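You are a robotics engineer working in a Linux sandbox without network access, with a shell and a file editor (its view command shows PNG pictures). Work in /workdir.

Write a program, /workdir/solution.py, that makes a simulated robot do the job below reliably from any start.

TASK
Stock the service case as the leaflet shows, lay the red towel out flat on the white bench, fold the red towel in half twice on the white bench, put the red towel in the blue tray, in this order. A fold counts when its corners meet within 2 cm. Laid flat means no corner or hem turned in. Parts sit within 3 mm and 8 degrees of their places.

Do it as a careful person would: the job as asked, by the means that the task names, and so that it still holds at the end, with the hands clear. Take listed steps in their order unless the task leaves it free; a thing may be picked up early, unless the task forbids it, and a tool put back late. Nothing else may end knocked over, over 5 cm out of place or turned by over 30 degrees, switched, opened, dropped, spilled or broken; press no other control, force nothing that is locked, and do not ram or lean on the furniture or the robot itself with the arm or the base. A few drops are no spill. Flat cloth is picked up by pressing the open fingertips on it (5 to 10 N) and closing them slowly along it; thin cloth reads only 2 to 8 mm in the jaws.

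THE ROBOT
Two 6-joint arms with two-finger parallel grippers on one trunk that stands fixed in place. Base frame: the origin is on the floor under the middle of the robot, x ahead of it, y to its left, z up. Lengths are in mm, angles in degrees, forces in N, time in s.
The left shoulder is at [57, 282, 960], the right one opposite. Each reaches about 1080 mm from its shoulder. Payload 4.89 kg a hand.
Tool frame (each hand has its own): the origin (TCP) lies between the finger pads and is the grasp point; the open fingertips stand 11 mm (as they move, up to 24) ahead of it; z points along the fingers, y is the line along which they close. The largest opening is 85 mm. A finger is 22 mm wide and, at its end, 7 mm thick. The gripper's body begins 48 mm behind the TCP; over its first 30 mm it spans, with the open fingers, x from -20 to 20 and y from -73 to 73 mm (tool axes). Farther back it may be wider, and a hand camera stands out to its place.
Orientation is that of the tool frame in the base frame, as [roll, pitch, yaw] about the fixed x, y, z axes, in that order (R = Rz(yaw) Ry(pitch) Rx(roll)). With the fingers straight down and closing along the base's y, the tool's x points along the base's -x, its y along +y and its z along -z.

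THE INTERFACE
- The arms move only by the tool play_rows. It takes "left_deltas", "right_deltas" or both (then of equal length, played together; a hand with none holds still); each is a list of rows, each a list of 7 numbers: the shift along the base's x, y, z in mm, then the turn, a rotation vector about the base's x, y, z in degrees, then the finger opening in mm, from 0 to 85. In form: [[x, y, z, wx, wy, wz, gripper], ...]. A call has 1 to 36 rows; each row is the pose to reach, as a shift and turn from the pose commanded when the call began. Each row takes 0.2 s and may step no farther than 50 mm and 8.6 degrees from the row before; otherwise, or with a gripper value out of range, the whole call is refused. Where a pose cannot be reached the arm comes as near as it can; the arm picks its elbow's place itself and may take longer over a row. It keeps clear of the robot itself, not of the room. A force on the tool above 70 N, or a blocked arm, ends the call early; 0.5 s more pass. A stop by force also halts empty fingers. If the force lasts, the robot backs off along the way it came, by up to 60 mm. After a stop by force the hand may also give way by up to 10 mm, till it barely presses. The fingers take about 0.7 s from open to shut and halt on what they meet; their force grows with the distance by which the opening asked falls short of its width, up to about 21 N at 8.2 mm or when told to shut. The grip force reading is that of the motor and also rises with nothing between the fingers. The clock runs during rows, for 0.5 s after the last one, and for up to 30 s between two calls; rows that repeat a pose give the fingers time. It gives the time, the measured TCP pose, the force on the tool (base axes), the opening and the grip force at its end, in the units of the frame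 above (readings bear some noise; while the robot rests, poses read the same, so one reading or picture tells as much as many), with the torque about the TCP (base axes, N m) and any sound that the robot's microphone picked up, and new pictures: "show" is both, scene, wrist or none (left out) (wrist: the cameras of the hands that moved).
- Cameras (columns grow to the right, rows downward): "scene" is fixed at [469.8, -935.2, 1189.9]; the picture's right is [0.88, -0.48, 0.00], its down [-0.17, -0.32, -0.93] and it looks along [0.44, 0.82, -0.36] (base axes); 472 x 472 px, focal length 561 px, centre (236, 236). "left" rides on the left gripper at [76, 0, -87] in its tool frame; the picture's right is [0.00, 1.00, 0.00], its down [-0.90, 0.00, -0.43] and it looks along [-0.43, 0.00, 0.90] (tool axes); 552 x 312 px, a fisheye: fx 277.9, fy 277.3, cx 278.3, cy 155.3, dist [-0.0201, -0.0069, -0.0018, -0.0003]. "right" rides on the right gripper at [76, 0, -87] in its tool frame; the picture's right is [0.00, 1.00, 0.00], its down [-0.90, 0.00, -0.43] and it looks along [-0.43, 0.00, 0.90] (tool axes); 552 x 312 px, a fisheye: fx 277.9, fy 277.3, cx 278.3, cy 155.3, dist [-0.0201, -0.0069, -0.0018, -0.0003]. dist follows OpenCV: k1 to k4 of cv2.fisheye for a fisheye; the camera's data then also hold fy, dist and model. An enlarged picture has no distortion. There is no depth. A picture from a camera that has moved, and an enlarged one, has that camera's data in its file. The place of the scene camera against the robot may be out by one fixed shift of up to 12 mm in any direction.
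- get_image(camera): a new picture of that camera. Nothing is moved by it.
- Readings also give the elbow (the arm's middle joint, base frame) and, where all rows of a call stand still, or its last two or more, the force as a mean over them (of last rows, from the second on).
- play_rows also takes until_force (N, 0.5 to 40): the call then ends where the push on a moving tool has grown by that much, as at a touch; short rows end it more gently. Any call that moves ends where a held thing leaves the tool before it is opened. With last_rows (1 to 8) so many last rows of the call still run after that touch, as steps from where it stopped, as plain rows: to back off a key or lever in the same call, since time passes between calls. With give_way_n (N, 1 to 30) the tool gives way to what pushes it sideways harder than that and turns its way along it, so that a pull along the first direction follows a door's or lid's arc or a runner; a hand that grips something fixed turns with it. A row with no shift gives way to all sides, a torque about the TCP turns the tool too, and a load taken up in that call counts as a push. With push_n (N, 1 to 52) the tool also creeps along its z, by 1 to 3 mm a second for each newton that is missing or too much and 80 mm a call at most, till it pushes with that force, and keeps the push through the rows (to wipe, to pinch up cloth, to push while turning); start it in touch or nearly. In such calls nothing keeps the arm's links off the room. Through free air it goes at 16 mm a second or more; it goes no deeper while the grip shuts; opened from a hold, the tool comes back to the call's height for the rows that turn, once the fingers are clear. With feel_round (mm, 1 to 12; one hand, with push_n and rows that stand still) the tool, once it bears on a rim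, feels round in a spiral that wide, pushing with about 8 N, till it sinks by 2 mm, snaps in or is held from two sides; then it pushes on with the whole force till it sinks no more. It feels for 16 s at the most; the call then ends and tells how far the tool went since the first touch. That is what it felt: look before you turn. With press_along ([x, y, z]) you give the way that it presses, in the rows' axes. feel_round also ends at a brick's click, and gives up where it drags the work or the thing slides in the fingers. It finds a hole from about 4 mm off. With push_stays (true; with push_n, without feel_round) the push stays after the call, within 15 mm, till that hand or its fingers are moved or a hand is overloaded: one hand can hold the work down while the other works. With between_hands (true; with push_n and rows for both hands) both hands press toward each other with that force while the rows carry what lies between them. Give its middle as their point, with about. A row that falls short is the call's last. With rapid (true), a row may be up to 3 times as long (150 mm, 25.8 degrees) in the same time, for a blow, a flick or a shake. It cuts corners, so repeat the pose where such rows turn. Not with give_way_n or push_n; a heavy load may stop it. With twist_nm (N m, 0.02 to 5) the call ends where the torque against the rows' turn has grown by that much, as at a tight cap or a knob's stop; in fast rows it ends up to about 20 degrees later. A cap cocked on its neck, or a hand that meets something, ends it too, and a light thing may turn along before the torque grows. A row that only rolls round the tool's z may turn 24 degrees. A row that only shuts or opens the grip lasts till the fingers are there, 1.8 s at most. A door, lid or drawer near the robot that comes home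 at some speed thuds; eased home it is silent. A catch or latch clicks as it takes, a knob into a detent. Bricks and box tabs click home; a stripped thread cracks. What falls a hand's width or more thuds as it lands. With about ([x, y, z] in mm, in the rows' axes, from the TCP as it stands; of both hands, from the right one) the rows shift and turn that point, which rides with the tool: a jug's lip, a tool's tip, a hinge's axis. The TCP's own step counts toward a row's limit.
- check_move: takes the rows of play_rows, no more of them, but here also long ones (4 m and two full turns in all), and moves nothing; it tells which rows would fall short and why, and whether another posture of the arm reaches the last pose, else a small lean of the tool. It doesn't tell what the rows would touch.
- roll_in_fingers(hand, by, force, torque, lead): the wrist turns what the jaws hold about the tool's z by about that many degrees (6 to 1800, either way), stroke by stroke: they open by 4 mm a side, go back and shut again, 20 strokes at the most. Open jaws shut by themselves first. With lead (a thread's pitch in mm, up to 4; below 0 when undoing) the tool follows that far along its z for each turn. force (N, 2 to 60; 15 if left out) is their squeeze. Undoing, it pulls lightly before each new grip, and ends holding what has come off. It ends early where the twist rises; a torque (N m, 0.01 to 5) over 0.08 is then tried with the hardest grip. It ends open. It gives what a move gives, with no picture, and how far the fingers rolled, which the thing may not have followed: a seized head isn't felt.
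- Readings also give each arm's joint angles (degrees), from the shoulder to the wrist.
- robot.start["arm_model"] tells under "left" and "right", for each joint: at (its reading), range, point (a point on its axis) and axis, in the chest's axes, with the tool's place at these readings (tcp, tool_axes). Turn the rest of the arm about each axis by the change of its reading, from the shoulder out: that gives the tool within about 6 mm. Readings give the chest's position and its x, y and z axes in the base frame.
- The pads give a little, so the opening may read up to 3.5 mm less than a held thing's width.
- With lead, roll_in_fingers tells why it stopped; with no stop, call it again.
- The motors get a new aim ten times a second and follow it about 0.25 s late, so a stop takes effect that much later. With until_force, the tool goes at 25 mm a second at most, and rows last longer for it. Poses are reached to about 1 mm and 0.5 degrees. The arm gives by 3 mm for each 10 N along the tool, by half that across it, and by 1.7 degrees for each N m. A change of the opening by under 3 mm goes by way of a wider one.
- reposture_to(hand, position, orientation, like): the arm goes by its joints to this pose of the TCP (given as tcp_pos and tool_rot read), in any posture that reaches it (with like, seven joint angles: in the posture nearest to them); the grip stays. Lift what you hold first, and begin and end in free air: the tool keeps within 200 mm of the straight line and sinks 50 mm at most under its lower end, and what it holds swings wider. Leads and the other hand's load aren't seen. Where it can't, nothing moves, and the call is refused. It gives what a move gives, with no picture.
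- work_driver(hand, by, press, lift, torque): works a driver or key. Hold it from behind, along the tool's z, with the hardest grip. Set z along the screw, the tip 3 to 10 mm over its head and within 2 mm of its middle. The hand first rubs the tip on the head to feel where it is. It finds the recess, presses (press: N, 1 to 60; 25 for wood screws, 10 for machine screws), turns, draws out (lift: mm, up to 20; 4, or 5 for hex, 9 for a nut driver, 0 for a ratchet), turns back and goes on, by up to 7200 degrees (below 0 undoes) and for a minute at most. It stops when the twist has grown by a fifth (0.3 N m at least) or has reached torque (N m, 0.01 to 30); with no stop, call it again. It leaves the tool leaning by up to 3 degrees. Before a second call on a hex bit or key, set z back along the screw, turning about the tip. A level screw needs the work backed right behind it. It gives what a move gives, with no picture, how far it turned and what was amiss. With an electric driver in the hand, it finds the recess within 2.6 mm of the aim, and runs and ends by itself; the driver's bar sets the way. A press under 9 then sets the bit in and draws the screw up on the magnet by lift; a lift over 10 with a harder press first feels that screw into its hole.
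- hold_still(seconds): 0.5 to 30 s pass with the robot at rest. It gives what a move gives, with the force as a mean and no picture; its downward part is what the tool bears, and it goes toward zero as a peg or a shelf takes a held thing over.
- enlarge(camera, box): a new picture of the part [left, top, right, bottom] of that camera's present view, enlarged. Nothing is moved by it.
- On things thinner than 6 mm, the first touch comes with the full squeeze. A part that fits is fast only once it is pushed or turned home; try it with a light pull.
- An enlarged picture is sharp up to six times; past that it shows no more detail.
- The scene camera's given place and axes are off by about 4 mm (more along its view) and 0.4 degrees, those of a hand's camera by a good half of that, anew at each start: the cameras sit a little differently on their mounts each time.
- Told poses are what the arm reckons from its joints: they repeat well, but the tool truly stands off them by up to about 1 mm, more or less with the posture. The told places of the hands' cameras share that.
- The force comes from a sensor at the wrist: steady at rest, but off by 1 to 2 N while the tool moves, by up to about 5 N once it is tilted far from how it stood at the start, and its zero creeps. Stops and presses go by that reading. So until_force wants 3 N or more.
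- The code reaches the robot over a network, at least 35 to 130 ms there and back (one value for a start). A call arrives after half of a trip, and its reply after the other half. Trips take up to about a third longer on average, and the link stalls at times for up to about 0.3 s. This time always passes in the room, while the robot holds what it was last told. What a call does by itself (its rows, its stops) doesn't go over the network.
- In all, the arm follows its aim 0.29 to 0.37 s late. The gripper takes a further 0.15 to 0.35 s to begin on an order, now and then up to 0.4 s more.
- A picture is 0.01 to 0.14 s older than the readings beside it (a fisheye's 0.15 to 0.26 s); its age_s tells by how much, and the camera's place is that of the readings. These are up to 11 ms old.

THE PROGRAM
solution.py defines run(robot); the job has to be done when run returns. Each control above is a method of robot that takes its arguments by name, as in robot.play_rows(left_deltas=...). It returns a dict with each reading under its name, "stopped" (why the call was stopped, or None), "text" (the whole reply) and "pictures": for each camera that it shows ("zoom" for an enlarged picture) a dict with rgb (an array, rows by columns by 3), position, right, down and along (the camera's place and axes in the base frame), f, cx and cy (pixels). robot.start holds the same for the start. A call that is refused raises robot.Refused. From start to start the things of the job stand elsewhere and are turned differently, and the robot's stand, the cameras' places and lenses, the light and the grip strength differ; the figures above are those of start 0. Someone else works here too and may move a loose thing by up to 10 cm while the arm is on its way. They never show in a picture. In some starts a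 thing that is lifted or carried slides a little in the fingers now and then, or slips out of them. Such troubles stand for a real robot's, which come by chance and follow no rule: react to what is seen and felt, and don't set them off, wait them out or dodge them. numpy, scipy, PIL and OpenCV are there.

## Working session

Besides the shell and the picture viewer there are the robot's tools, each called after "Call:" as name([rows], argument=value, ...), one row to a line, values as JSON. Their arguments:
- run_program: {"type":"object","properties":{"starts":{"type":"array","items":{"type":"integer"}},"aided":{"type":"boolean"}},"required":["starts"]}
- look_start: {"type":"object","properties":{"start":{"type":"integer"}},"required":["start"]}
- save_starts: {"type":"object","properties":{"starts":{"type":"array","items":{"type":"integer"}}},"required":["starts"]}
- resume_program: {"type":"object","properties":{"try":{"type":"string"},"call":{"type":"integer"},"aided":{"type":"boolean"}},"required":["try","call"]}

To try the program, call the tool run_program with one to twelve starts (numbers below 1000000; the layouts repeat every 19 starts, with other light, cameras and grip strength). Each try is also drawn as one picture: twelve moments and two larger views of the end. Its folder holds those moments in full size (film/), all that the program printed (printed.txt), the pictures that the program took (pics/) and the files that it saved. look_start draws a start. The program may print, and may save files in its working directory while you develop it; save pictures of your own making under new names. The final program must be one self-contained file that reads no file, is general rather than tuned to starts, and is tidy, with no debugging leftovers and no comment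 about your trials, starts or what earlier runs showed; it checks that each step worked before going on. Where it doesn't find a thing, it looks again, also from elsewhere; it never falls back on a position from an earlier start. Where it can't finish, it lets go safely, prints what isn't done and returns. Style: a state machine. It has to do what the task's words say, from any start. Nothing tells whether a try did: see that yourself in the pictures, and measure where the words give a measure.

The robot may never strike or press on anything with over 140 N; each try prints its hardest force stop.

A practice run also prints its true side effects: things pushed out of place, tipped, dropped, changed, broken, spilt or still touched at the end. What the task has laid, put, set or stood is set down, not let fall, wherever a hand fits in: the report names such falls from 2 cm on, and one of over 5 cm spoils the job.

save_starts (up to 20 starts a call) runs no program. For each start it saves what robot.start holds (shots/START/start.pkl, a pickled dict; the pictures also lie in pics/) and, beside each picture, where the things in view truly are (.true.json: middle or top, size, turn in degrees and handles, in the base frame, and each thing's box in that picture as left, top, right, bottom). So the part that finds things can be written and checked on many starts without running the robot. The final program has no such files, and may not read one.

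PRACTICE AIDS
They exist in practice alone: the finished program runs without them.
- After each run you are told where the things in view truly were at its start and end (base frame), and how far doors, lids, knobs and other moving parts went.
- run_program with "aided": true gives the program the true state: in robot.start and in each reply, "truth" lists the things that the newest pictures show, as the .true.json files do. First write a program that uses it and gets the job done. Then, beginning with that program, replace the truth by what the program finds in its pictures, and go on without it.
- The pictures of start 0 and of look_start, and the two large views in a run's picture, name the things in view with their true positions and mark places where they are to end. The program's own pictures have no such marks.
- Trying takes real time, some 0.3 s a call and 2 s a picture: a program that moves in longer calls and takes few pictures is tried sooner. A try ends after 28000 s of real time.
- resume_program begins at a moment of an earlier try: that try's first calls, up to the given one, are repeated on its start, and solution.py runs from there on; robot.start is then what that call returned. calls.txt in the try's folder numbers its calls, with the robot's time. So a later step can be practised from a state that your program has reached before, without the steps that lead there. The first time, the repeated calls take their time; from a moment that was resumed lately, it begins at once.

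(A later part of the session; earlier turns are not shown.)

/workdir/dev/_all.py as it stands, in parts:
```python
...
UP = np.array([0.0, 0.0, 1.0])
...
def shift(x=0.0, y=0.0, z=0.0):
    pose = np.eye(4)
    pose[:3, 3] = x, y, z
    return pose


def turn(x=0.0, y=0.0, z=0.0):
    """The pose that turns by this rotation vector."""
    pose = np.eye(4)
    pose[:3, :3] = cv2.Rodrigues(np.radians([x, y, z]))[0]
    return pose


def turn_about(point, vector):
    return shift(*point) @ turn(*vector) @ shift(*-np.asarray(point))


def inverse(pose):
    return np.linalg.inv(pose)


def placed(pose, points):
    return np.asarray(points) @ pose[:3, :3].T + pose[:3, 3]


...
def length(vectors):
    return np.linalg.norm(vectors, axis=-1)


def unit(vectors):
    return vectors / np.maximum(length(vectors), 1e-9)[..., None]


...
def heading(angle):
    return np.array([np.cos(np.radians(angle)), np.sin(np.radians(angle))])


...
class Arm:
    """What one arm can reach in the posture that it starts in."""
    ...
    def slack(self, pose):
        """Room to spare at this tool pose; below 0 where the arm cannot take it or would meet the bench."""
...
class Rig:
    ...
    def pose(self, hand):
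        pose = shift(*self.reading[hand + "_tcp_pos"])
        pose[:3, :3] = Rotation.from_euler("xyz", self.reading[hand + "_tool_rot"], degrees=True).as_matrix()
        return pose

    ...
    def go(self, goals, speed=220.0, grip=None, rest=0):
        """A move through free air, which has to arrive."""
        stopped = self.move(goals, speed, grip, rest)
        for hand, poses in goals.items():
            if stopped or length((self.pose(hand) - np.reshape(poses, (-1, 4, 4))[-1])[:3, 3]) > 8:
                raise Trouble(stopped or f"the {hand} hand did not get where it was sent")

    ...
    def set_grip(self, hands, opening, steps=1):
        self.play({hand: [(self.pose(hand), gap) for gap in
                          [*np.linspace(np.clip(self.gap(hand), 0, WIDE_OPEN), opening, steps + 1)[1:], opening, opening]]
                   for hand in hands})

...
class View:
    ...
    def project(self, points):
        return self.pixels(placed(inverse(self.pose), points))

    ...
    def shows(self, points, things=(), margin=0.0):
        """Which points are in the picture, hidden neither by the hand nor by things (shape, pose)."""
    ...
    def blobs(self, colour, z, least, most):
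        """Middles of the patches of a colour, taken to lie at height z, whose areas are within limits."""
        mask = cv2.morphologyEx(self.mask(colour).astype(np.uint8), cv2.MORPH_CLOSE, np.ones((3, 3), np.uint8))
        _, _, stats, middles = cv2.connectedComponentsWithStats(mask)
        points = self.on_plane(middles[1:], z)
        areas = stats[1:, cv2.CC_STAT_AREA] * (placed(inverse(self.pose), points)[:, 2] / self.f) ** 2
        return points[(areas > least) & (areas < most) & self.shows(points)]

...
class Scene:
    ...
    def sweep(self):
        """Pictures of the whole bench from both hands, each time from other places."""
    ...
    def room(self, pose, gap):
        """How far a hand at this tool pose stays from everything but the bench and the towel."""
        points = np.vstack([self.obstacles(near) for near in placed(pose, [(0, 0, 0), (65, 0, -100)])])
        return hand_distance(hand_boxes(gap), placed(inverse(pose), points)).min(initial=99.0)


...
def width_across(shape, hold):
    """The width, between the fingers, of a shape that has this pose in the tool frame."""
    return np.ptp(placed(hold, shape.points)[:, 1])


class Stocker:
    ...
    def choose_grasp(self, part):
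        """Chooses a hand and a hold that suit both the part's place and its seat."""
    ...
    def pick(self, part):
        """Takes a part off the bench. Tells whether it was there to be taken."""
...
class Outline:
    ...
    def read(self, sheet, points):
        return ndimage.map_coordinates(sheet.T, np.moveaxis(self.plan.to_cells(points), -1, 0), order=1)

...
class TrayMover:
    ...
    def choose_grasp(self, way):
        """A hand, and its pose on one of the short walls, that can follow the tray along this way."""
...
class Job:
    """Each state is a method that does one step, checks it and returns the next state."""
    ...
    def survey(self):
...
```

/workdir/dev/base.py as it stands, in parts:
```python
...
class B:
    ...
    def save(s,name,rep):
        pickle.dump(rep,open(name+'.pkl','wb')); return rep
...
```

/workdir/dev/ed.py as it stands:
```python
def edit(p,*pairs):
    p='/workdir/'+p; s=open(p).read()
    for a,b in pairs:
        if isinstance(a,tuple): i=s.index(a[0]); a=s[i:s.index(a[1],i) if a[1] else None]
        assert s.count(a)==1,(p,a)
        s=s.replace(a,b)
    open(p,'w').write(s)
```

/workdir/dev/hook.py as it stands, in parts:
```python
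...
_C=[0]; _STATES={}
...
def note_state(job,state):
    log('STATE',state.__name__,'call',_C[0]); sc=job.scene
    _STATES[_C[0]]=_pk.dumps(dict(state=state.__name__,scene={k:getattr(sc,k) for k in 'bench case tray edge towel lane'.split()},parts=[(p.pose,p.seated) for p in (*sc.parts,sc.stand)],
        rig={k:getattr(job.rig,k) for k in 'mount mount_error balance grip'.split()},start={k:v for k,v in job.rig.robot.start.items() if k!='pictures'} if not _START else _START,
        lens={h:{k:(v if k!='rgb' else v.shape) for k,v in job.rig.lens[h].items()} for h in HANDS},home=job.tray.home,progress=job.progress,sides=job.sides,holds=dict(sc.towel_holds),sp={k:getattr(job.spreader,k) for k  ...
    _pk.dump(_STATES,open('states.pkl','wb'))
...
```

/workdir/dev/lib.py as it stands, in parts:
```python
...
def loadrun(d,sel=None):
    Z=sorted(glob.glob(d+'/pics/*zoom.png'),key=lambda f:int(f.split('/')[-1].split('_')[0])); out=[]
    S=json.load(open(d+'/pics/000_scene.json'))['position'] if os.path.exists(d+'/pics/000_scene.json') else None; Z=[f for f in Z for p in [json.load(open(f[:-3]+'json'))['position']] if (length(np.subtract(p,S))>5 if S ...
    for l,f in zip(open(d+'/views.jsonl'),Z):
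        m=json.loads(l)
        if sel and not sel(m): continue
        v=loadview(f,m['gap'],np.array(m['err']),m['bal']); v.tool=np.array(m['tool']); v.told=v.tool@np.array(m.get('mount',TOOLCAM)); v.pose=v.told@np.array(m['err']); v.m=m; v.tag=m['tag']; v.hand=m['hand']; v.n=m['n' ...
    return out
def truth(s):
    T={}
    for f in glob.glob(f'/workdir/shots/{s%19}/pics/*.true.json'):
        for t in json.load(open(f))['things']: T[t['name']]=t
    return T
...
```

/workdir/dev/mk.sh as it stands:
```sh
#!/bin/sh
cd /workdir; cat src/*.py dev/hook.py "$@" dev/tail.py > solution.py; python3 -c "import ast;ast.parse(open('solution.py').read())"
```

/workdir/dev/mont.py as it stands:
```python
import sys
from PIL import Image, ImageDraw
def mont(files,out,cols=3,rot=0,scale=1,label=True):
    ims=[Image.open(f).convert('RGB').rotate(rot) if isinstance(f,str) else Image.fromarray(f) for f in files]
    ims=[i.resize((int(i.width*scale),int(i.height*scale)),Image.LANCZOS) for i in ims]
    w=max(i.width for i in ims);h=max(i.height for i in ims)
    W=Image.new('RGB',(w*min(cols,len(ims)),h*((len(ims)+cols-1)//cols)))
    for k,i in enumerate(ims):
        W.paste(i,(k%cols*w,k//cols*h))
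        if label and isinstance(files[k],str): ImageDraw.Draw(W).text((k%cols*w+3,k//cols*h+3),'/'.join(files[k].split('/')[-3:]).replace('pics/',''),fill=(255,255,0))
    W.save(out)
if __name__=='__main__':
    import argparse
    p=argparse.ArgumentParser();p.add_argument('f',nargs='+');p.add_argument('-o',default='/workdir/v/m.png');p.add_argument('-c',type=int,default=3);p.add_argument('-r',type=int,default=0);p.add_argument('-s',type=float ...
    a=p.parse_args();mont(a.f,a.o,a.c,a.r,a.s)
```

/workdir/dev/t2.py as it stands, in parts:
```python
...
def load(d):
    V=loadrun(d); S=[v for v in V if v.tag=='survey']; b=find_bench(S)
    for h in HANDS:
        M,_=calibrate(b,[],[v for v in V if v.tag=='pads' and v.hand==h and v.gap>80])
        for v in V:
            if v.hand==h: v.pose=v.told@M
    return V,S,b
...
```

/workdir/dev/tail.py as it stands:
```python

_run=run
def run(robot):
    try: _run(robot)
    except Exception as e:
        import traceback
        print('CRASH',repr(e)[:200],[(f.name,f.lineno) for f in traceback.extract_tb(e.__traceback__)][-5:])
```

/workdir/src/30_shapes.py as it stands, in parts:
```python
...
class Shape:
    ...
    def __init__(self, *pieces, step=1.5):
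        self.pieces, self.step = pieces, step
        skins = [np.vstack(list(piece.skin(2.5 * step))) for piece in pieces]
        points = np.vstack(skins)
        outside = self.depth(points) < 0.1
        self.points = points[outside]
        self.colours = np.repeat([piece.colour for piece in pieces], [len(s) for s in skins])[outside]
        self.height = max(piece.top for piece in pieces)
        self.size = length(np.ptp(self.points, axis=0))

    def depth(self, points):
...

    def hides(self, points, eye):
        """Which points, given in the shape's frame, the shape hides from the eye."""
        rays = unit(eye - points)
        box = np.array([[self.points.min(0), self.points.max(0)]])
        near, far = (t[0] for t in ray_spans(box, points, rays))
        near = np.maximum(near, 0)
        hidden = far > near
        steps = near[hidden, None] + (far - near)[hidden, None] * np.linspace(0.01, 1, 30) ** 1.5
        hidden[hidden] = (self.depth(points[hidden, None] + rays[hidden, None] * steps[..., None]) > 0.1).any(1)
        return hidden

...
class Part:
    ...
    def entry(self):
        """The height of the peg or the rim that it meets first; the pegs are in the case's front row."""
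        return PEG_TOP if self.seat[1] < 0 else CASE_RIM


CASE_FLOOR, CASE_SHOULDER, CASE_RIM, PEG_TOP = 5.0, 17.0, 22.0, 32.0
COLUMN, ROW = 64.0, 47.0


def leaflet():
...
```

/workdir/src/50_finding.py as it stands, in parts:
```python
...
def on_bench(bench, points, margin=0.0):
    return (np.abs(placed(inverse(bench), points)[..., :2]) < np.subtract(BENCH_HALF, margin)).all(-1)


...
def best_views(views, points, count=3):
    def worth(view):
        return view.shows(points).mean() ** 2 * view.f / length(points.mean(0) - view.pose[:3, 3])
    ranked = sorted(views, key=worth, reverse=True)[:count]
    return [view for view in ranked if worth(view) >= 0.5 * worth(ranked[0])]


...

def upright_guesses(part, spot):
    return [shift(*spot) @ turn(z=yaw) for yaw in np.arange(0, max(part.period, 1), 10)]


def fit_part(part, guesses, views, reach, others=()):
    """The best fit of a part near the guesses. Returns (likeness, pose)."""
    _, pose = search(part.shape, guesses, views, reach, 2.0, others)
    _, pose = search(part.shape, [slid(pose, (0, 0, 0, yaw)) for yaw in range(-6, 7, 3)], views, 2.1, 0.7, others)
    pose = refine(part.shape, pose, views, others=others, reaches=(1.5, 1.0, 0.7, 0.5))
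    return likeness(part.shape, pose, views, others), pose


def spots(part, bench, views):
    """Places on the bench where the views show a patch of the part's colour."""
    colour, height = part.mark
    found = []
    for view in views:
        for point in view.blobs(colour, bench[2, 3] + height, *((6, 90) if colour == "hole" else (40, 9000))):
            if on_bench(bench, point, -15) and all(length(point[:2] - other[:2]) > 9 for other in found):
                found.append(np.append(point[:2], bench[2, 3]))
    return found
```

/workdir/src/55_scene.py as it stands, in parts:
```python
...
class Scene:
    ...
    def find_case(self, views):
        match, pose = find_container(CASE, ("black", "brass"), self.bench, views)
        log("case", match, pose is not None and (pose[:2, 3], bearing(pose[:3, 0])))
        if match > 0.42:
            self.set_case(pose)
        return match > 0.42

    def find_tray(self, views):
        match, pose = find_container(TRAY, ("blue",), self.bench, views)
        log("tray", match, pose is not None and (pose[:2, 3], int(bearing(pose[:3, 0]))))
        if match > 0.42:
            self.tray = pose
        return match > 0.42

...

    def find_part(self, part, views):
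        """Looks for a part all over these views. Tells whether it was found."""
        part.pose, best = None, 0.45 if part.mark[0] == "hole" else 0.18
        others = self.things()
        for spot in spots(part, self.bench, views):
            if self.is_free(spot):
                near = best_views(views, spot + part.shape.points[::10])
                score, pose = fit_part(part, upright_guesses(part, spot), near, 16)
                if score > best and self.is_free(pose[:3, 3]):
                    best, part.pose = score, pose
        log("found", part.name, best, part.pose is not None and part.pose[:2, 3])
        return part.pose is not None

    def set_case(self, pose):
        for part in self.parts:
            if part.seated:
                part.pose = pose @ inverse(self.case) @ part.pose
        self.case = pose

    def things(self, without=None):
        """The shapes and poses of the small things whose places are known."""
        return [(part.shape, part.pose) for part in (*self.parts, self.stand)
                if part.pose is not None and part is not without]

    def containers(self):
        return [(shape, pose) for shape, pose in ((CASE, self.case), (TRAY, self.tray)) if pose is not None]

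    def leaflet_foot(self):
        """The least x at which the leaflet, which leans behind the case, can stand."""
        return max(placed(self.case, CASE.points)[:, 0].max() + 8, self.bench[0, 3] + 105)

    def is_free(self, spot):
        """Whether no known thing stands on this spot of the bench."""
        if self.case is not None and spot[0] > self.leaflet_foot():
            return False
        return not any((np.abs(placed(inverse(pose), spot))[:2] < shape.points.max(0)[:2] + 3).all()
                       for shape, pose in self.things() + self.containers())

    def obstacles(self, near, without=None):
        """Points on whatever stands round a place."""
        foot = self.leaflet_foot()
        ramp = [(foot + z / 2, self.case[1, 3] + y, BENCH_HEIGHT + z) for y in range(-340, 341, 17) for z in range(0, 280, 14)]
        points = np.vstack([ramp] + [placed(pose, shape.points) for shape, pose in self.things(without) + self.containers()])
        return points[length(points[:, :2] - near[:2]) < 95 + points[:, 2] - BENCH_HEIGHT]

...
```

View /workdir/v/m.png

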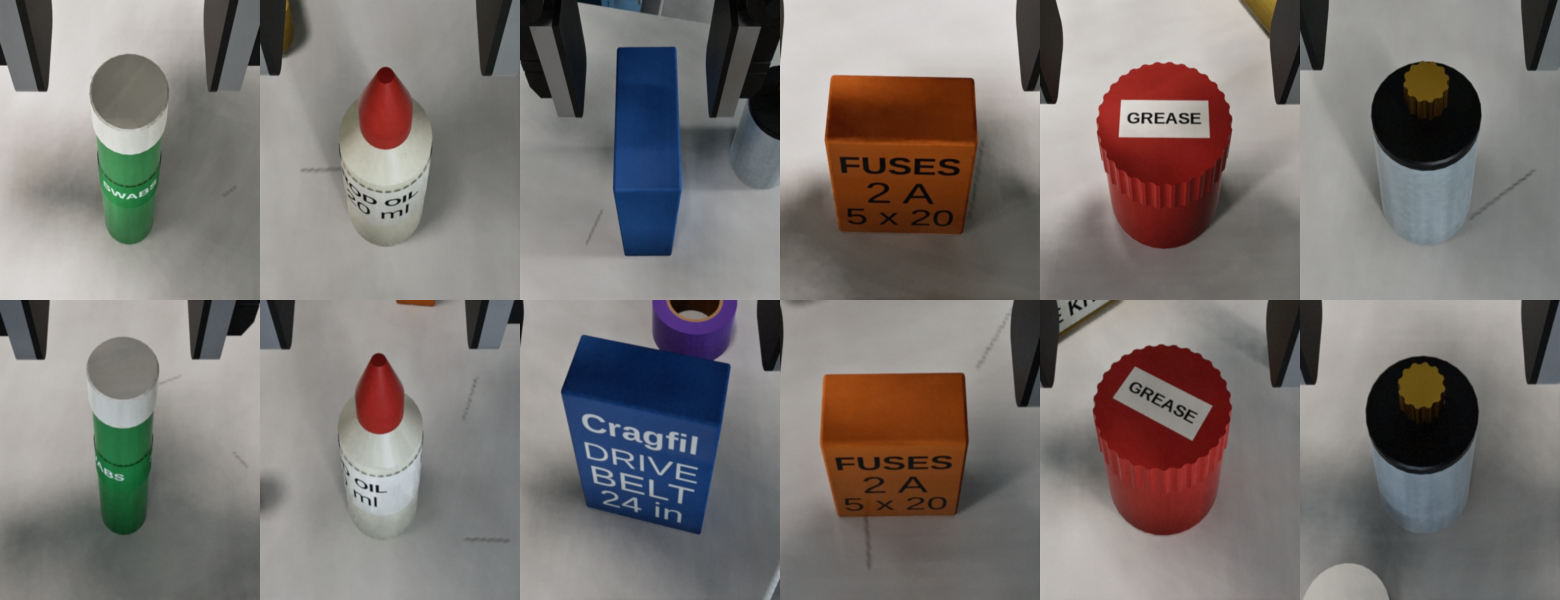

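```bash
cd /workdir && cp -r src dev/src_056 && cat > dev/drop.py <<'E'

def run(robot):
    job=Job(robot); rig,sc,st=job.rig,job.scene,job.stocker
    rng=np.random.default_rng(int(abs(robot.start['left_tcp_pos'][0])*10))
    job.survey()
    for part in sc.parts:
        try:
            st.choose_grasp(part)
            if not st.pick(part): continue
            h=st.hand; p=rig.pose(h); width=width_across(part.shape,st.hold)
            for _ in range(200):
                q=shift(z=-30)@turn_about(p[:3,3],rng.uniform(25,55)*np.append(heading(rng.uniform(0,360)),0))@p
                if rig.arm[h].slack(q)>5 and sc.room(q,85)>5: break
            rig.go({h:q}); rig.set_grip([h],85); rig.go({h:shift(z=60)@rig.pose(h)})
        except Trouble as e: print(part.name,e)
    for k in range(2):
        _TAG[0]='sweep%d'%k; sc.sweep()
    _js.dump(_T,open('truth.json','w'))
    note_state(job,job.survey); print('call',_C[0])
E
dev/mk.sh dev/drop.py
```

```text
(no output)
```

Call:
run_program(starts=[0,1,2,3], aided=true)

```text
start 0: the program ran to its end; ended at 259 s after 225 calls; force stops 0; side effects: kit idler on the floor; picture: runs/057_start0/film.png
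truly, at the start (base frame, mm): service case middle [961.0, -314.0, 756.0], turned -79.0 degrees; belt carton middle [800.0, -22.0, 775.0], turned -78.0 degrees; rod oil bottle middle [721.0, -459.0, 778.0], turned 40.0 degrees; swab tube middle [913.0, -152.0, 781.0], turned -69.0 degrees; spare feed motor middle [811.0, -377.0, 769.0], turned -75.0 degrees; grease pot middle [824.0, -121.0, 758.0], turned 66.0 degrees; fuse carton middle [728.0, -394.0, 760.0], turned 48.0 degrees; flanged idler middle [607.0, -190.0, 749.0], turned 99.0 degrees; idler spring middle [670.0, -255.0, 761.0], turned 166.0 degrees; small tape roll middle [728.0, -159.0, 749.0], turned 157.0 degrees; red towel middle [759.0, 352.0, 760.0], its own corners [[718.0, 371.0, 741.0], [713.0, 229.0, 746.0], [801.0, 264.0, 773.0], [848.0, 452.0, 741.0]], 29% lying open; white bench top [945.0, 50.0, 740.0], turned -90.0 degrees; blue tray top [1090.0, 406.0, 744.0], turned -107.0 degrees; spring stand middle [655.0, -375.0, 749.0], turned 0.0 degrees
truly, at the end (base frame, mm): service case middle [961.0, -314.0, 756.0], turned -79.0 degrees; belt carton middle [833.0, -35.0, 751.0], turned -81.0 degrees; rod oil bottle middle [797.0, -505.0, 753.0], turned 70.0 degrees; swab tube middle [871.0, -134.0, 750.0], turned 118.0 degrees; spare feed motor middle [773.0, -391.0, 769.0], turned -83.0 degrees; grease pot middle [804.0, -86.0, 760.0], turned 10.0 degrees; fuse carton middle [730.0, -378.0, 760.0], turned 28.0 degrees; flanged idler middle [889.0, -970.0, 12.0], turned -178.0 degrees; idler spring middle [666.0, -234.0, 747.0], turned 159.0 degrees; small tape roll middle [713.0, -146.0, 749.0], turned 156.0 degrees; red towel middle [759.0, 352.0, 760.0], its own corners [[718.0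, 371.0, 741.0], [713.0, 229.0, 746.0], [801.0, 264.0, 773.0], [848.0, 452.0, 741.0]], 29% lying open; white bench top [945.0, 50.0, 740.0], turned -90.0 degrees; blue tray top [1090.0, 406.0, 744.0], turned -107.0 degrees; spring stand middle [655.0, -375.0, 749.0], turned 0.0 degrees
call 225

start 1: the program ran to its end; ended at 228 s after 197 calls; force stops 0; side effects: kit fuses on the floor; kit idler on the floor; picture: runs/057_start1/film.png
truly, at the start (base frame, mm): service case middle [914.0, -401.0, 756.0], turned 98.0 degrees; belt carton middle [660.0, -487.0, 775.0], turned -102.0 degrees; rod oil bottle middle [696.0, -93.0, 778.0], turned 159.0 degrees; swab tube middle [813.0, -169.0, 781.0], turned -68.0 degrees; spare feed motor middle [883.0, -123.0, 769.0], turned -146.0 degrees; grease pot middle [774.0, -358.0, 758.0], turned -99.0 degrees; fuse carton middle [648.0, -161.0, 760.0], turned 15.0 degrees; flanged idler middle [754.0, -468.0, 749.0], turned -153.0 degrees; idler spring middle [725.0, -166.0, 761.0], turned 46.0 degrees; small tape roll middle [713.0, -272.0, 749.0], turned 177.0 degrees; red towel middle [751.0, 323.0, 760.0], its own corners [[713.0, 338.0, 741.0], [693.0, 201.0, 742.0], [776.0, 234.0, 776.0], [816.0, 439.0, 741.0]], 34% lying open; white bench top [945.0, 50.0, 740.0], turned -90.0 degrees; blue tray top [1107.0, 302.0, 744.0], turned -85.0 degrees; spring stand middle [655.0, -375.0, 749.0], turned 0.0 degrees
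truly, at the end (base frame, mm): service case middle [914.0, -401.0, 756.0], turned 98.0 degrees; belt carton middle [693.0, -547.0, 751.0], turned -142.0 degrees; rod oil bottle middle [717.0, -178.0, 753.0], turned -179.0 degrees; swab tube middle [866.0, -206.0, 750.0], turned 110.0 degrees; spare feed motor middle [873.0, -153.0, 756.0], turned 169.0 degrees; grease pot middle [775.0, -285.0, 758.0], turned -99.0 degrees; fuse carton middle [653.0, -225.0, 9.0], turned 17.0 degrees; flanged idler middle [343.0, -974.0, 9.0], turned -141.0 degrees; idler spring middle [744.0, -202.0, 747.0], turned -172.0 degrees; small tape roll middle [736.0, -248.0, 761.0], turned 83.0 degrees; red towel middle [751.0, 323.0, 760.0], its own corners [[713.0, 338.0, 741.0], [693.0, 201.0, 742.0], [776.0, 234.0, 776.0], [816.0, 439.0, 741.0]], 34% lying open; white bench top [945.0, 50.0, 740.0], turned -90.0 degrees; blue tray top [1107.0, 302.0, 744.0], turned -85.0 degrees; spring stand middle [655.0, -375.0, 749.0], turned 0.0 degrees
call 197

start 2: the program ran to its end; ended at 244 s after 225 calls; force stops 0; side effects: none; picture: runs/057_start2/film.png
truly, at the start (base frame, mm): service case middle [938.0, -344.0, 756.0], turned -61.0 degrees; belt carton middle [722.0, -295.0, 775.0], turned -151.0 degrees; rod oil bottle middle [694.0, -157.0, 778.0], turned 46.0 degrees; swab tube middle [752.0, -240.0, 781.0], turned -96.0 degrees; spare feed motor middle [642.0, -364.0, 769.0], turned 174.0 degrees; grease pot middle [786.0, -523.0, 758.0], turned 148.0 degrees; fuse carton middle [645.0, -311.0, 760.0], turned -91.0 degrees; flanged idler middle [692.0, -407.0, 749.0], turned 58.0 degrees; idler spring middle [771.0, -437.0, 761.0],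 turned -177.0 degrees; small tape roll middle [674.0, -537.0, 749.0], turned 51.0 degrees; red towel middle [735.0, 224.0, 761.0], its own corners [[712.0, 249.0, 742.0], [665.0, 132.0, 741.0], [698.0, 138.0, 771.0], [831.0, 353.0, 743.0]], 27% lying open; white bench top [945.0, -50.0, 740.0], turned -90.0 degrees; blue tray top [995.0, 208.0, 744.0], turned -73.0 degrees; spring stand middle [655.0, -475.0, 749.0], turned 0.0 degrees
truly, at the end (base frame, mm): service case middle [938.0, -344.0, 756.0], turned -61.0 degrees; belt carton middle [726.0, -327.0, 751.0], turned -172.0 degrees; rod oil bottle middle [705.0, -192.0, 753.0], turned 19.0 degrees; swab tube middle [772.0, -223.0, 750.0], turned 4.0 degrees; spare feed motor middle [630.0, -384.0, 769.0], turned -173.0 degrees; grease pot middle [732.0, -520.0, 758.0], turned 147.0 degrees; fuse carton middle [681.0, -280.0, 759.0], turned -99.0 degrees; flanged idler middle [669.0, -417.0, 752.0], turned 176.0 degrees; idler spring middle [814.0, -465.0, 747.0], turned -142.0 degrees; small tape roll middle [672.0, -532.0, 749.0], turned 67.0 degrees; red towel middle [735.0, 224.0, 761.0], its own corners [[712.0, 249.0, 742.0], [665.0, 132.0, 741.0], [698.0, 138.0, 771.0], [831.0, 353.0, 743.0]], 27% lying open; white bench top [945.0, -50.0, 740.0], turned -90.0 degrees; blue tray top [995.0, 208.0, 744.0], turned -73.0 degrees; spring stand middle [655.0, -475.0, 749.0], turned 0.0 degrees
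call 225

start 3: the program ran to its end; ended at 244 s after 222 calls; force stops 0; side effects: none; picture: runs/057_start3/film.png
truly, at the start (base frame, mm): service case middle [913.0, -366.0, 756.0], turned -88.0 degrees; belt carton middle [662.0, -255.0, 775.0], turned -160.0 degrees; rod oil bottle middle [759.0, -505.0, 778.0], turned -152.0 degrees; swab tube middle [774.0, -167.0, 781.0], turned -131.0 degrees; spare feed motor middle [687.0, -145.0, 769.0], turned 1.0 degrees; grease pot middle [765.0, -386.0, 758.0], turned -159.0 degrees; fuse carton middle [858.0, -544.0, 760.0], turned -18.0 degrees; flanged idler middle [640.0, -134.0, 749.0], turned 87.0 degrees; idler spring middle [771.0, -453.0, 761.0], turned -4.0 degrees; small tape roll middle [689.0, -341.0, 749.0], turned -131.0 degrees; red towel middle [745.0, 343.0, 759.0], its own corners [[707.0, 375.0, 741.0], [697.0, 231.0, 741.0], [747.0, 250.0, 771.0], [821.0, 461.0, 741.0]], 30% lying open; white bench top [945.0, -50.0, 740.0], turned -90.0 degrees; blue tray top [1066.0, 171.0, 744.0], turned -103.0 degrees; spring stand middle [655.0, -475.0, 749.0], turned 0.0 degrees
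truly, at the end (base frame, mm): service case middle [913.0, -366.0, 756.0], turned -88.0 degrees; belt carton middle [616.0, -253.0, 765.0], turned 8.0 degrees; rod oil bottle middle [734.0, -483.0, 753.0], turned -160.0 degrees; swab tube middle [780.0, -222.0, 750.0], turned -175.0 degrees; spare feed motor middle [697.0, -142.0, 769.0], turned 14.0 degrees; grease pot middle [806.0, -351.0, 760.0], turned 169.0 degrees; fuse carton middle [895.0, -602.0, 758.0], turned 127.0 degrees; flanged idler middle [665.0, -232.0, 752.0], turned -93.0 degrees; idler spring middle [772.0, -412.0, 747.0], turned -20.0 degrees; small tape roll middle [704.0, -390.0, 749.0], turned -142.0 degrees; red towel middle [745.0, 343.0, 759.0], its own corners [[707.0, 375.0, 741.0], [697.0, 231.0, 741.0], [747.0, 250.0, 771.0], [821.0, 461.0, 741.0]], 30% lying open; white bench top [945.0, -50.0, 740.0], turned -90.0 degrees; blue tray top [1066.0, 171.0, 744.0], turned -103.0 degrees; spring stand middle [655.0, -475.0, 749.0], turned 0.0 degrees
call 222
```

```bash
cd /workdir && cat > /tmp/e.py <<'E'
exec(open('dev/ed.py').read())
edit('src/30_shapes.py',
("""        return PEG_TOP if self.seat[1] < 0 else CASE_RIM
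""","""        return PEG_TOP if self.seat[1] < 0 else CASE_RIM

    def toppled(self):
        \"\"\"The postures, other than upright, in which it can come to rest.\"\"\"
        tips = [turn(y=90)] + [turn(x=90)] * self.boxy + [turn(y=180)] * bool(self.period)
        return [self.shape.resting(tip) for tip in tips]
"""),
("""        self.size = length(np.ptp(self.points, axis=0))
""","""        self.middle = self.height / 2 * UP
"""),
("""    def hides(self, points, eye):""","""    def resting(self, pose):
        \"\"\"The pose, shifted so that the shape rests on the plane z = 0 with its middle over the origin.\"\"\"
        return shift(*-placed(pose, self.middle)[:2], -placed(pose, self.points)[:, 2].min()) @ pose

    def hides(self, points, eye):"""))
edit('src/50_finding.py',
(("def upright_guesses","def fit_part"),""),
(("def spots(",None),'''def spots(colour, height, bench, views):
    """Places on the bench over which the views show a patch of this colour at this height."""
    found = []
    for view in views:
        for point in view.blobs(colour, bench[2, 3] + height, *((6, 90) if colour == "hole" else (40, 9000))):
            if on_bench(bench, point, -15) and all(length(point[:2] - other[:2]) > 9 for other in found):
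                found.append(np.append(point[:2], bench[2, 3]))
    return found


'''))
edit('src/55_scene.py',
(("    def find_part(","    def set_case"),'''    def sightings(self, part, posture, views):
        """Yields (likeness, pose) for each free place where the part may rest in this posture."""
        mark = placed(posture, part.mark[1] * UP)
        yaws = np.arange(0, max(part.period, 1) if abs(posture[2, 2]) > 0.5 else 360, 10)
        for spot in spots(part.mark[0], mark[2], self.bench, views):
            if self.clearance(spot) > 3:
                guesses = [shift(*spot) @ turn(z=yaw) @ shift(*-mark[:2]) @ posture for yaw in yaws]
                score, pose = fit_part(part, guesses, best_views(views, placed(guesses[0], part.shape.points[::10])), 16)
                if self.clearance(placed(pose, part.shape.middle)) > 3:
                    yield score, pose

'''),
(("    def is_free","    def obstacles"),'''    def clearance(self, spot):
        """How far this spot of the bench is from the known things; below 0 under one of them."""
        footprints = [cv2.convexHull(np.float32(placed(pose, shape.points)[:, :2]))
                      for shape, pose in self.things() + self.containers()]
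        return min([self.leaflet_foot() - spot[0]] + [
            -cv2.pointPolygonTest(footprint, (float(spot[0]), float(spot[1])), True) for footprint in footprints])

'''))
E
python3 /tmp/e.py; grep -n "\.size\b" src/*.py; cat > dev/t20.py <<'E'
exec(open('dev/lib.py').read())
import time
log=lambda *a:0
r=sys.argv[1]
sc,S=survey(r); sc.find_case(S); sc.find_tray(S)
T=json.load(open(f'runs/{r}/truth.json'))
for tag in ('sweep0','sweep1'):
    V=loadrun('runs/'+r,lambda m:m['tag']==tag)
    sc.stand.pose=None
    sc.stand.pose=max(sc.sightings(sc.stand,np.eye(4),V),key=lambda s:s[0])[1]
    for p in sc.parts:
        t=T[p.name]; t0=time.time(); out=[]
        for k,po in enumerate([np.eye(4)]+p.toppled()):
            L=list(sc.sightings(p,po,V))
            d=[length(placed(q,p.shape.middle)-t['centre']) for s,q in L]
            near=[(s,e) for (s,q),e in zip(L,d) if e<25]; far=[s for (s,q),e in zip(L,d) if e>=25]
            s,e=max(near,default=(0,0))
            out.append('%.2f(%2.0f) f%.2f'%(s,e,max(far,default=0)))
        print(r[-1],tag[-1],'%-16s z%3d tilt %3d'%(p.name,t['centre'][2],t['tilt']),' | '.join(out),'%.0fs'%(time.time()-t0))
E
nproc; for s in 0 1 2 3; do OMP_NUM_THREADS=1 python3 dev/t20.py 057_start$s > /tmp/o$s.txt 2>&1 & done; wait; cat /tmp/o[0-3].txt | sort -k3,4 -s
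```

```text
2
0 0 belt carton      z751 tilt  90 0.18(24) f0.28 | 0.20(18) f0.15 | 0.53( 0) f0.03 | 0.00( 0) f0.23 21s
0 1 belt carton      z751 tilt  90 0.00( 0) f0.25 | 0.16(18) f0.11 | 0.48( 1) f0.00 | 0.00( 0) f0.22 20s
1 0 belt carton      z751 tilt  90 0.00( 0) f0.01 | 0.00( 0) f0.04 | 0.00( 0) f0.28 | 0.00( 0) f0.03 7s
1 1 belt carton      z751 tilt  90 0.00( 0) f0.28 | 0.27(20) f0.15 | 0.59( 1) f0.00 | 0.00( 0) f0.24 11s
2 0 belt carton      z751 tilt  90 0.00( 0) f0.15 | 0.18(20) f0.00 | 0.42( 1) f0.00 | 0.12(25) f0.16 14s
2 1 belt carton      z751 tilt  90 0.00( 0) f0.19 | 0.17(24) f0.16 | 0.58( 0) f0.13 | 0.00( 0) f0.17 19s
3 0 belt carton      z765 tilt  90 0.17(15) f0.06 | 0.57( 2) f0.00 | 0.15(14) f0.08 | 0.16(14) f0.00 6s
3 1 belt carton      z765 tilt  90 0.28(14) f0.00 | 0.53( 1) f0.00 | 0.18(20) f0.10 | 0.24(14) f0.03 16s
0 0 flanged idler    z 12 tilt  90 0.00( 0) f0.34 | 0.00( 0) f0.40 117s
0 1 flanged idler    z 12 tilt  90 0.00( 0) f0.35 | 0.00( 0) f0.46 68s
1 0 flanged idler    z  9 tilt   0 0.00( 0) f0.30 | 0.00( 0) f0.37 140s
1 1 flanged idler    z  9 tilt   0 0.00( 0) f0.45 | 0.00( 0) f0.47 97s
2 0 flanged idler    z752 tilt  90 0.39( 4) f0.37 | 0.68( 1) f0.43 97s
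2 1 flanged idler    z752 tilt  90 0.33( 3) f0.41 | 0.69( 1) f0.50 109s
3 0 flanged idler    z752 tilt  90 0.20( 3) f0.33 | 0.51( 2) f0.41 87s
3 1 flanged idler    z752 tilt  90 0.32( 3) f0.33 | 0.66( 1) f0.39 116s
0 0 fuse carton      z760 tilt   0 0.72( 1) f0.01 | 0.61( 4) f0.02 | 0.25(14) f0.02 | 0.79( 1) f0.01 19s
0 1 fuse carton      z760 tilt   0 0.63( 1) f0.02 | 0.46( 3) f0.04 | 0.16(11) f0.02 | 0.65( 1) f0.02 23s
1 0 fuse carton      z  9 tilt  90 0.00( 0) f0.03 | 0.00( 0) f0.03 | 0.00( 0) f0.02 | 0.00( 0) f0.03 9s
1 1 fuse carton      z  9 tilt  90 0.00( 0) f0.02 | 0.00( 0) f0.02 | 0.00( 0) f0.01 | 0.00( 0) f0.02 19s
2 0 fuse carton      z759 tilt  52 0.27( 3) f0.03 | 0.26( 4) f0.03 | 0.30(11) f0.03 | 0.27( 4) f0.04 10s
2 1 fuse carton      z759 tilt  52 0.22( 8) f0.03 | 0.19( 9) f0.04 | 0.32(10) f0.04 | 0.24( 8) f0.02 14s
3 0 fuse carton      z758 tilt  90 0.60( 3) f0.13 | 0.73( 0) f0.01 | 0.19(13) f0.04 | 0.66( 3) f0.02 9s
3 1 fuse carton      z758 tilt  90 0.63( 3) f0.02 | 0.76( 0) f0.03 | 0.22(14) f0.02 | 0.65( 3) f0.02 18s
0 0 grease pot       z760 tilt  88 0.00( 7) f0.04 | 0.34( 1) f0.07 | 0.29( 1) f0.20 15s
0 1 grease pot       z760 tilt  88 0.04( 2) f0.09 | 0.25( 1) f0.26 | 0.28( 1) f0.25 28s
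1 0 grease pot       z758 tilt   0 0.56( 1) f0.07 | 0.21( 5) f0.07 | 0.46( 1) f0.19 12s
1 1 grease pot       z758 tilt   0 0.53( 1) f0.10 | 0.26( 3) f0.28 | 0.44( 1) f0.20 32s
2 0 grease pot       z758 tilt   0 0.55( 1) f0.08 | 0.19( 6) f0.17 | 0.54( 1) f0.15 12s
2 1 grease pot       z758 tilt   0 0.59( 1) f0.05 | 0.23( 3) f0.11 | 0.49( 1) f0.12 24s
3 0 grease pot       z760 tilt  88 0.00( 6) f0.07 | 0.56( 1) f0.18 | 0.30( 3) f0.23 16s
3 1 grease pot       z760 tilt  88 0.08(19) f0.07 | 0.42( 1) f0.25 | 0.30( 1) f0.23 24s
0 0 idler spring     z747 tilt  90 0.14(14) f0.14 | 0.32( 2) f0.05 4s
0 1 idler spring     z747 tilt  90 0.18(17) f0.04 | 0.29( 1) f0.01 5s
1 0 idler spring     z747 tilt  90 0.04(17) f0.02 | 0.16( 1) f0.04 2s
1 1 idler spring     z747 tilt  90 0.05(15) f0.01 | 0.16( 1) f0.05 3s
2 0 idler spring     z747 tilt  90 0.17(20) f0.09 | 0.33( 0) f0.08 7s
2 1 idler spring     z747 tilt  90 0.06(20) f0.03 | 0.21( 1) f0.04 8s
3 0 idler spring     z747 tilt  90 0.06(16) f0.04 | 0.21( 1) f0.01 6s
3 1 idler spring     z747 tilt  90 0.08(14) f0.03 | 0.30( 1) f0.02 6s
0 0 rod oil bottle   z753 tilt  90 0.00( 0) f0.16 | 0.70( 1) f0.11 8s
0 1 rod oil bottle   z753 tilt  90 0.00( 0) f0.08 | 0.72( 1) f0.12 19s
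1 0 rod oil bottle   z753 tilt  90 0.00( 0) f0.07 | 0.63( 1) f0.09 8s
1 1 rod oil bottle   z753 tilt  90 0.00( 0) f0.12 | 0.57( 1) f0.10 21s
2 0 rod oil bottle   z753 tilt  90 0.00( 0) f0.08 | 0.64( 0) f0.17 10s
2 1 rod oil bottle   z753 tilt  90 0.00( 0) f0.11 | 0.71( 1) f0.13 13s
3 0 rod oil bottle   z753 tilt  90 0.00( 0) f0.10 | 0.63( 1) f0.22 9s
3 1 rod oil bottle   z753 tilt  90 0.00( 0) f0.07 | 0.60( 1) f0.07 17s
0 0 small tape roll  z749 tilt   0 0.70( 1) f0.00 | 0.19(15) f0.00 4s
0 1 small tape roll  z749 tilt   0 0.59( 1) f0.00 | 0.16(15) f0.04 5s
1 0 small tape roll  z761 tilt  90 0.10(12) f0.00 | 0.62( 1) f0.00 3s
1 1 small tape roll  z761 tilt  90 0.12(12) f0.00 | 0.64( 1) f0.00 2s
2 0 small tape roll  z749 tilt   0 0.78( 1) f0.00 | 0.27(17) f0.00 1s
2 1 small tape roll  z749 tilt   0 0.74( 1) f0.00 | 0.19(19) f0.00 3s
3 0 small tape roll  z749 tilt   0 0.70( 1) f0.00 | 0.22(19) f0.00 4s
3 1 small tape roll  z749 tilt   0 0.72( 1) f0.00 | 0.21(13) f0.00 4s
0 0 spare feed motor z769 tilt   0 0.67( 1) f0.05 | 0.00(23) f0.14 15s
0 1 spare feed motor z769 tilt   0 0.61( 0) f0.08 | 0.00(17) f0.11 16s
1 0 spare feed motor z756 tilt  90 0.00( 0) f0.08 | 0.61( 1) f0.00 13s
1 1 spare feed motor z756 tilt  90 0.00(20) f0.10 | 0.65( 1) f0.00 11s
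2 0 spare feed motor z769 tilt   0 0.78( 1) f0.13 | 0.00(19) f0.14 13s
2 1 spare feed motor z769 tilt   0 0.68( 1) f0.06 | 0.00(16) f0.10 16s
3 0 spare feed motor z769 tilt   0 0.64( 1) f0.11 | 0.08(15) f0.19 15s
3 1 spare feed motor z769 tilt   0 0.56( 0) f0.07 | 0.08(14) f0.15 14s
0 0 swab tube        z750 tilt  89 0.00( 0) f0.04 | 0.55( 1) f0.00 2s
0 1 swab tube        z750 tilt  89 0.00( 0) f0.13 | 0.61( 1) f0.00 4s
1 0 swab tube        z750 tilt  89 0.00( 0) f0.08 | 0.55( 1) f0.13 4s
1 1 swab tube        z750 tilt  89 0.00( 0) f0.16 | 0.67( 1) f0.11 6s
2 0 swab tube        z750 tilt  89 0.00( 0) f0.11 | 0.60( 1) f0.00 3s
2 1 swab tube        z750 tilt  89 0.00( 0) f0.10 | 0.72( 1) f0.00 4s
3 0 swab tube        z750 tilt  89 0.00( 0) f0.07 | 0.64( 1) f0.00 3s
3 1 swab tube        z750 tilt  89 0.00( 0) f0.13 | 0.70( 1) f0.00 6s
```

```bash
cd /workdir && cat > /tmp/a.py <<'E'
exec(open('dev/lib.py').read())
import re,collections
D=collections.defaultdict(list)
for f in glob.glob('runs/0[3-5]*/log.txt'):
    for l in open(f):
        m=re.match(r'\S+ v\d+ found (\D+) ([\d.]+) \[',l)
        if m: D[m[1]].append(float(m[2]))
        m=re.match(r'\S+ v\d+ (seated \D+) ([\d.]+) \[',l)
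        if m: D[m[1]].append(float(m[2]))
        m=re.match(r'\S+ v\d+ grasp (\D+) (left|right)',l)
        if m: cur=m[1]
        m=re.match(r'\S+ v\d+ sight ([\d.]+) \[',l)
        if m and float(m[1])>.15: D['sight '+cur].append(float(m[1]))
for k,v in sorted(D.items()): print(k,len(v),np.percentile(v,[0,5,25,50]))
st=pickle.load(open('shots/0/start.pkl','rb')); a=Arm(st['arm_model']['right'],np.array(st['chest position'])); print(a.__dict__)
log=lambda *a:0
ims=[]
for r in ('057_start0','057_start2','057_start3','056_start60'):
    sc,S=survey(r); sc.find_case(S); sc.find_tray(S)
    for p in sc.parts[2:4]:
        s,pose=max(sc.sightings(p,np.eye(4),S),key=lambda s:s[0]); b=p.shape.pieces[0]
        best=max(((abs(unit(placed(inverse(pose),v.pose[:3,3]))[1]),i) for i,v in enumerate(S) if v.shows(placed(pose,p.shape.points)).all()))
        v=S[best[1]]; side=np.sign(placed(inverse(pose),v.pose[:3,3])[1])
        x,z=np.meshgrid(np.arange(-28,28,.25),np.arange(72,-2,-.25))
        px=np.float32(v.project(placed(pose,np.dstack([-side*x,0*x+side*b.half[1],z]))))
        im=np.uint8(np.clip(cv2.remap(v.rgb,px,None,cv2.INTER_LINEAR),0,255)); im[8::40,:8]=255; ims.append(im)
Image.fromarray(np.hstack(ims)).save('v/m.png')
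E
python3 /tmp/a.py
```

```text
belt carton 72 [0.2  0.25 0.44 0.49]
flanged idler 92 [0.54 0.57 0.63 0.7 ]
fuse carton 71 [0.47 0.52 0.57 0.63]
grease pot 71 [0.36 0.4  0.5  0.53]
idler spring 75 [0.21 0.21 0.26 0.28]
rod oil bottle 69 [0.42 0.52 0.6  0.62]
seated belt carton 24 [0.67 0.72 0.78 0.82]
seated flanged idler 23 [0.88 0.89 0.92 0.94]
seated fuse carton 24 [0.48 0.68 0.81 0.88]
seated grease pot 24 [0.41 0.44 0.46 0.5 ]
seated idler spring 23 [0.3  0.35 0.47 0.57]
seated rod oil bottle 24 [0.62 0.64 0.67 0.7 ]
seated small tape roll 24 [0.68 0.7  0.78 0.95]
seated spare feed motor 24 [0.41 0.45 0.57 0.64]
seated swab tube 24 [0.67 0.68 0.73 0.79]
sight belt carton 62 [0.49 0.66 0.75 0.8 ]
sight flanged idler 56 [0.83 0.9  0.92 0.94]
sight fuse carton 56 [0.62 0.71 0.77 0.81]
sight grease pot 54 [0.31 0.48 0.53 0.55]
sight idler spring 54 [0.33 0.36 0.43 0.47]
sight rod oil bottle 56 [0.55 0.64 0.69 0.72]
sight small tape roll 56 [0.87 0.88 0.92 0.93]
sight spare feed motor 56 [0.72 0.74 0.77 0.82]
sight swab tube 56 [0.41 0.58 0.67 0.7 ]
small tape roll 75 [0.51 0.58 0.67 0.71]
spare feed motor 72 [0.5  0.56 0.62 0.65]
spring stand 92 [0.58 0.6  0.64 0.68]
swab tube 69 [0.47 0.52 0.56 0.59]
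{'base': array([  60. , -420.1,  959.9]), 'bench_edge': 590.0, 'offset': np.float64(134.03544697474464), 'upper': np.float64(425.0240646192812), 'fore': np.float64(391.9946248997977), 'wrist': np.float64(100.03007916902803), 'hand': np.float64(242.0728653054797), 'bend_limit': 273.0, 'roll_limit': 175.0}
```

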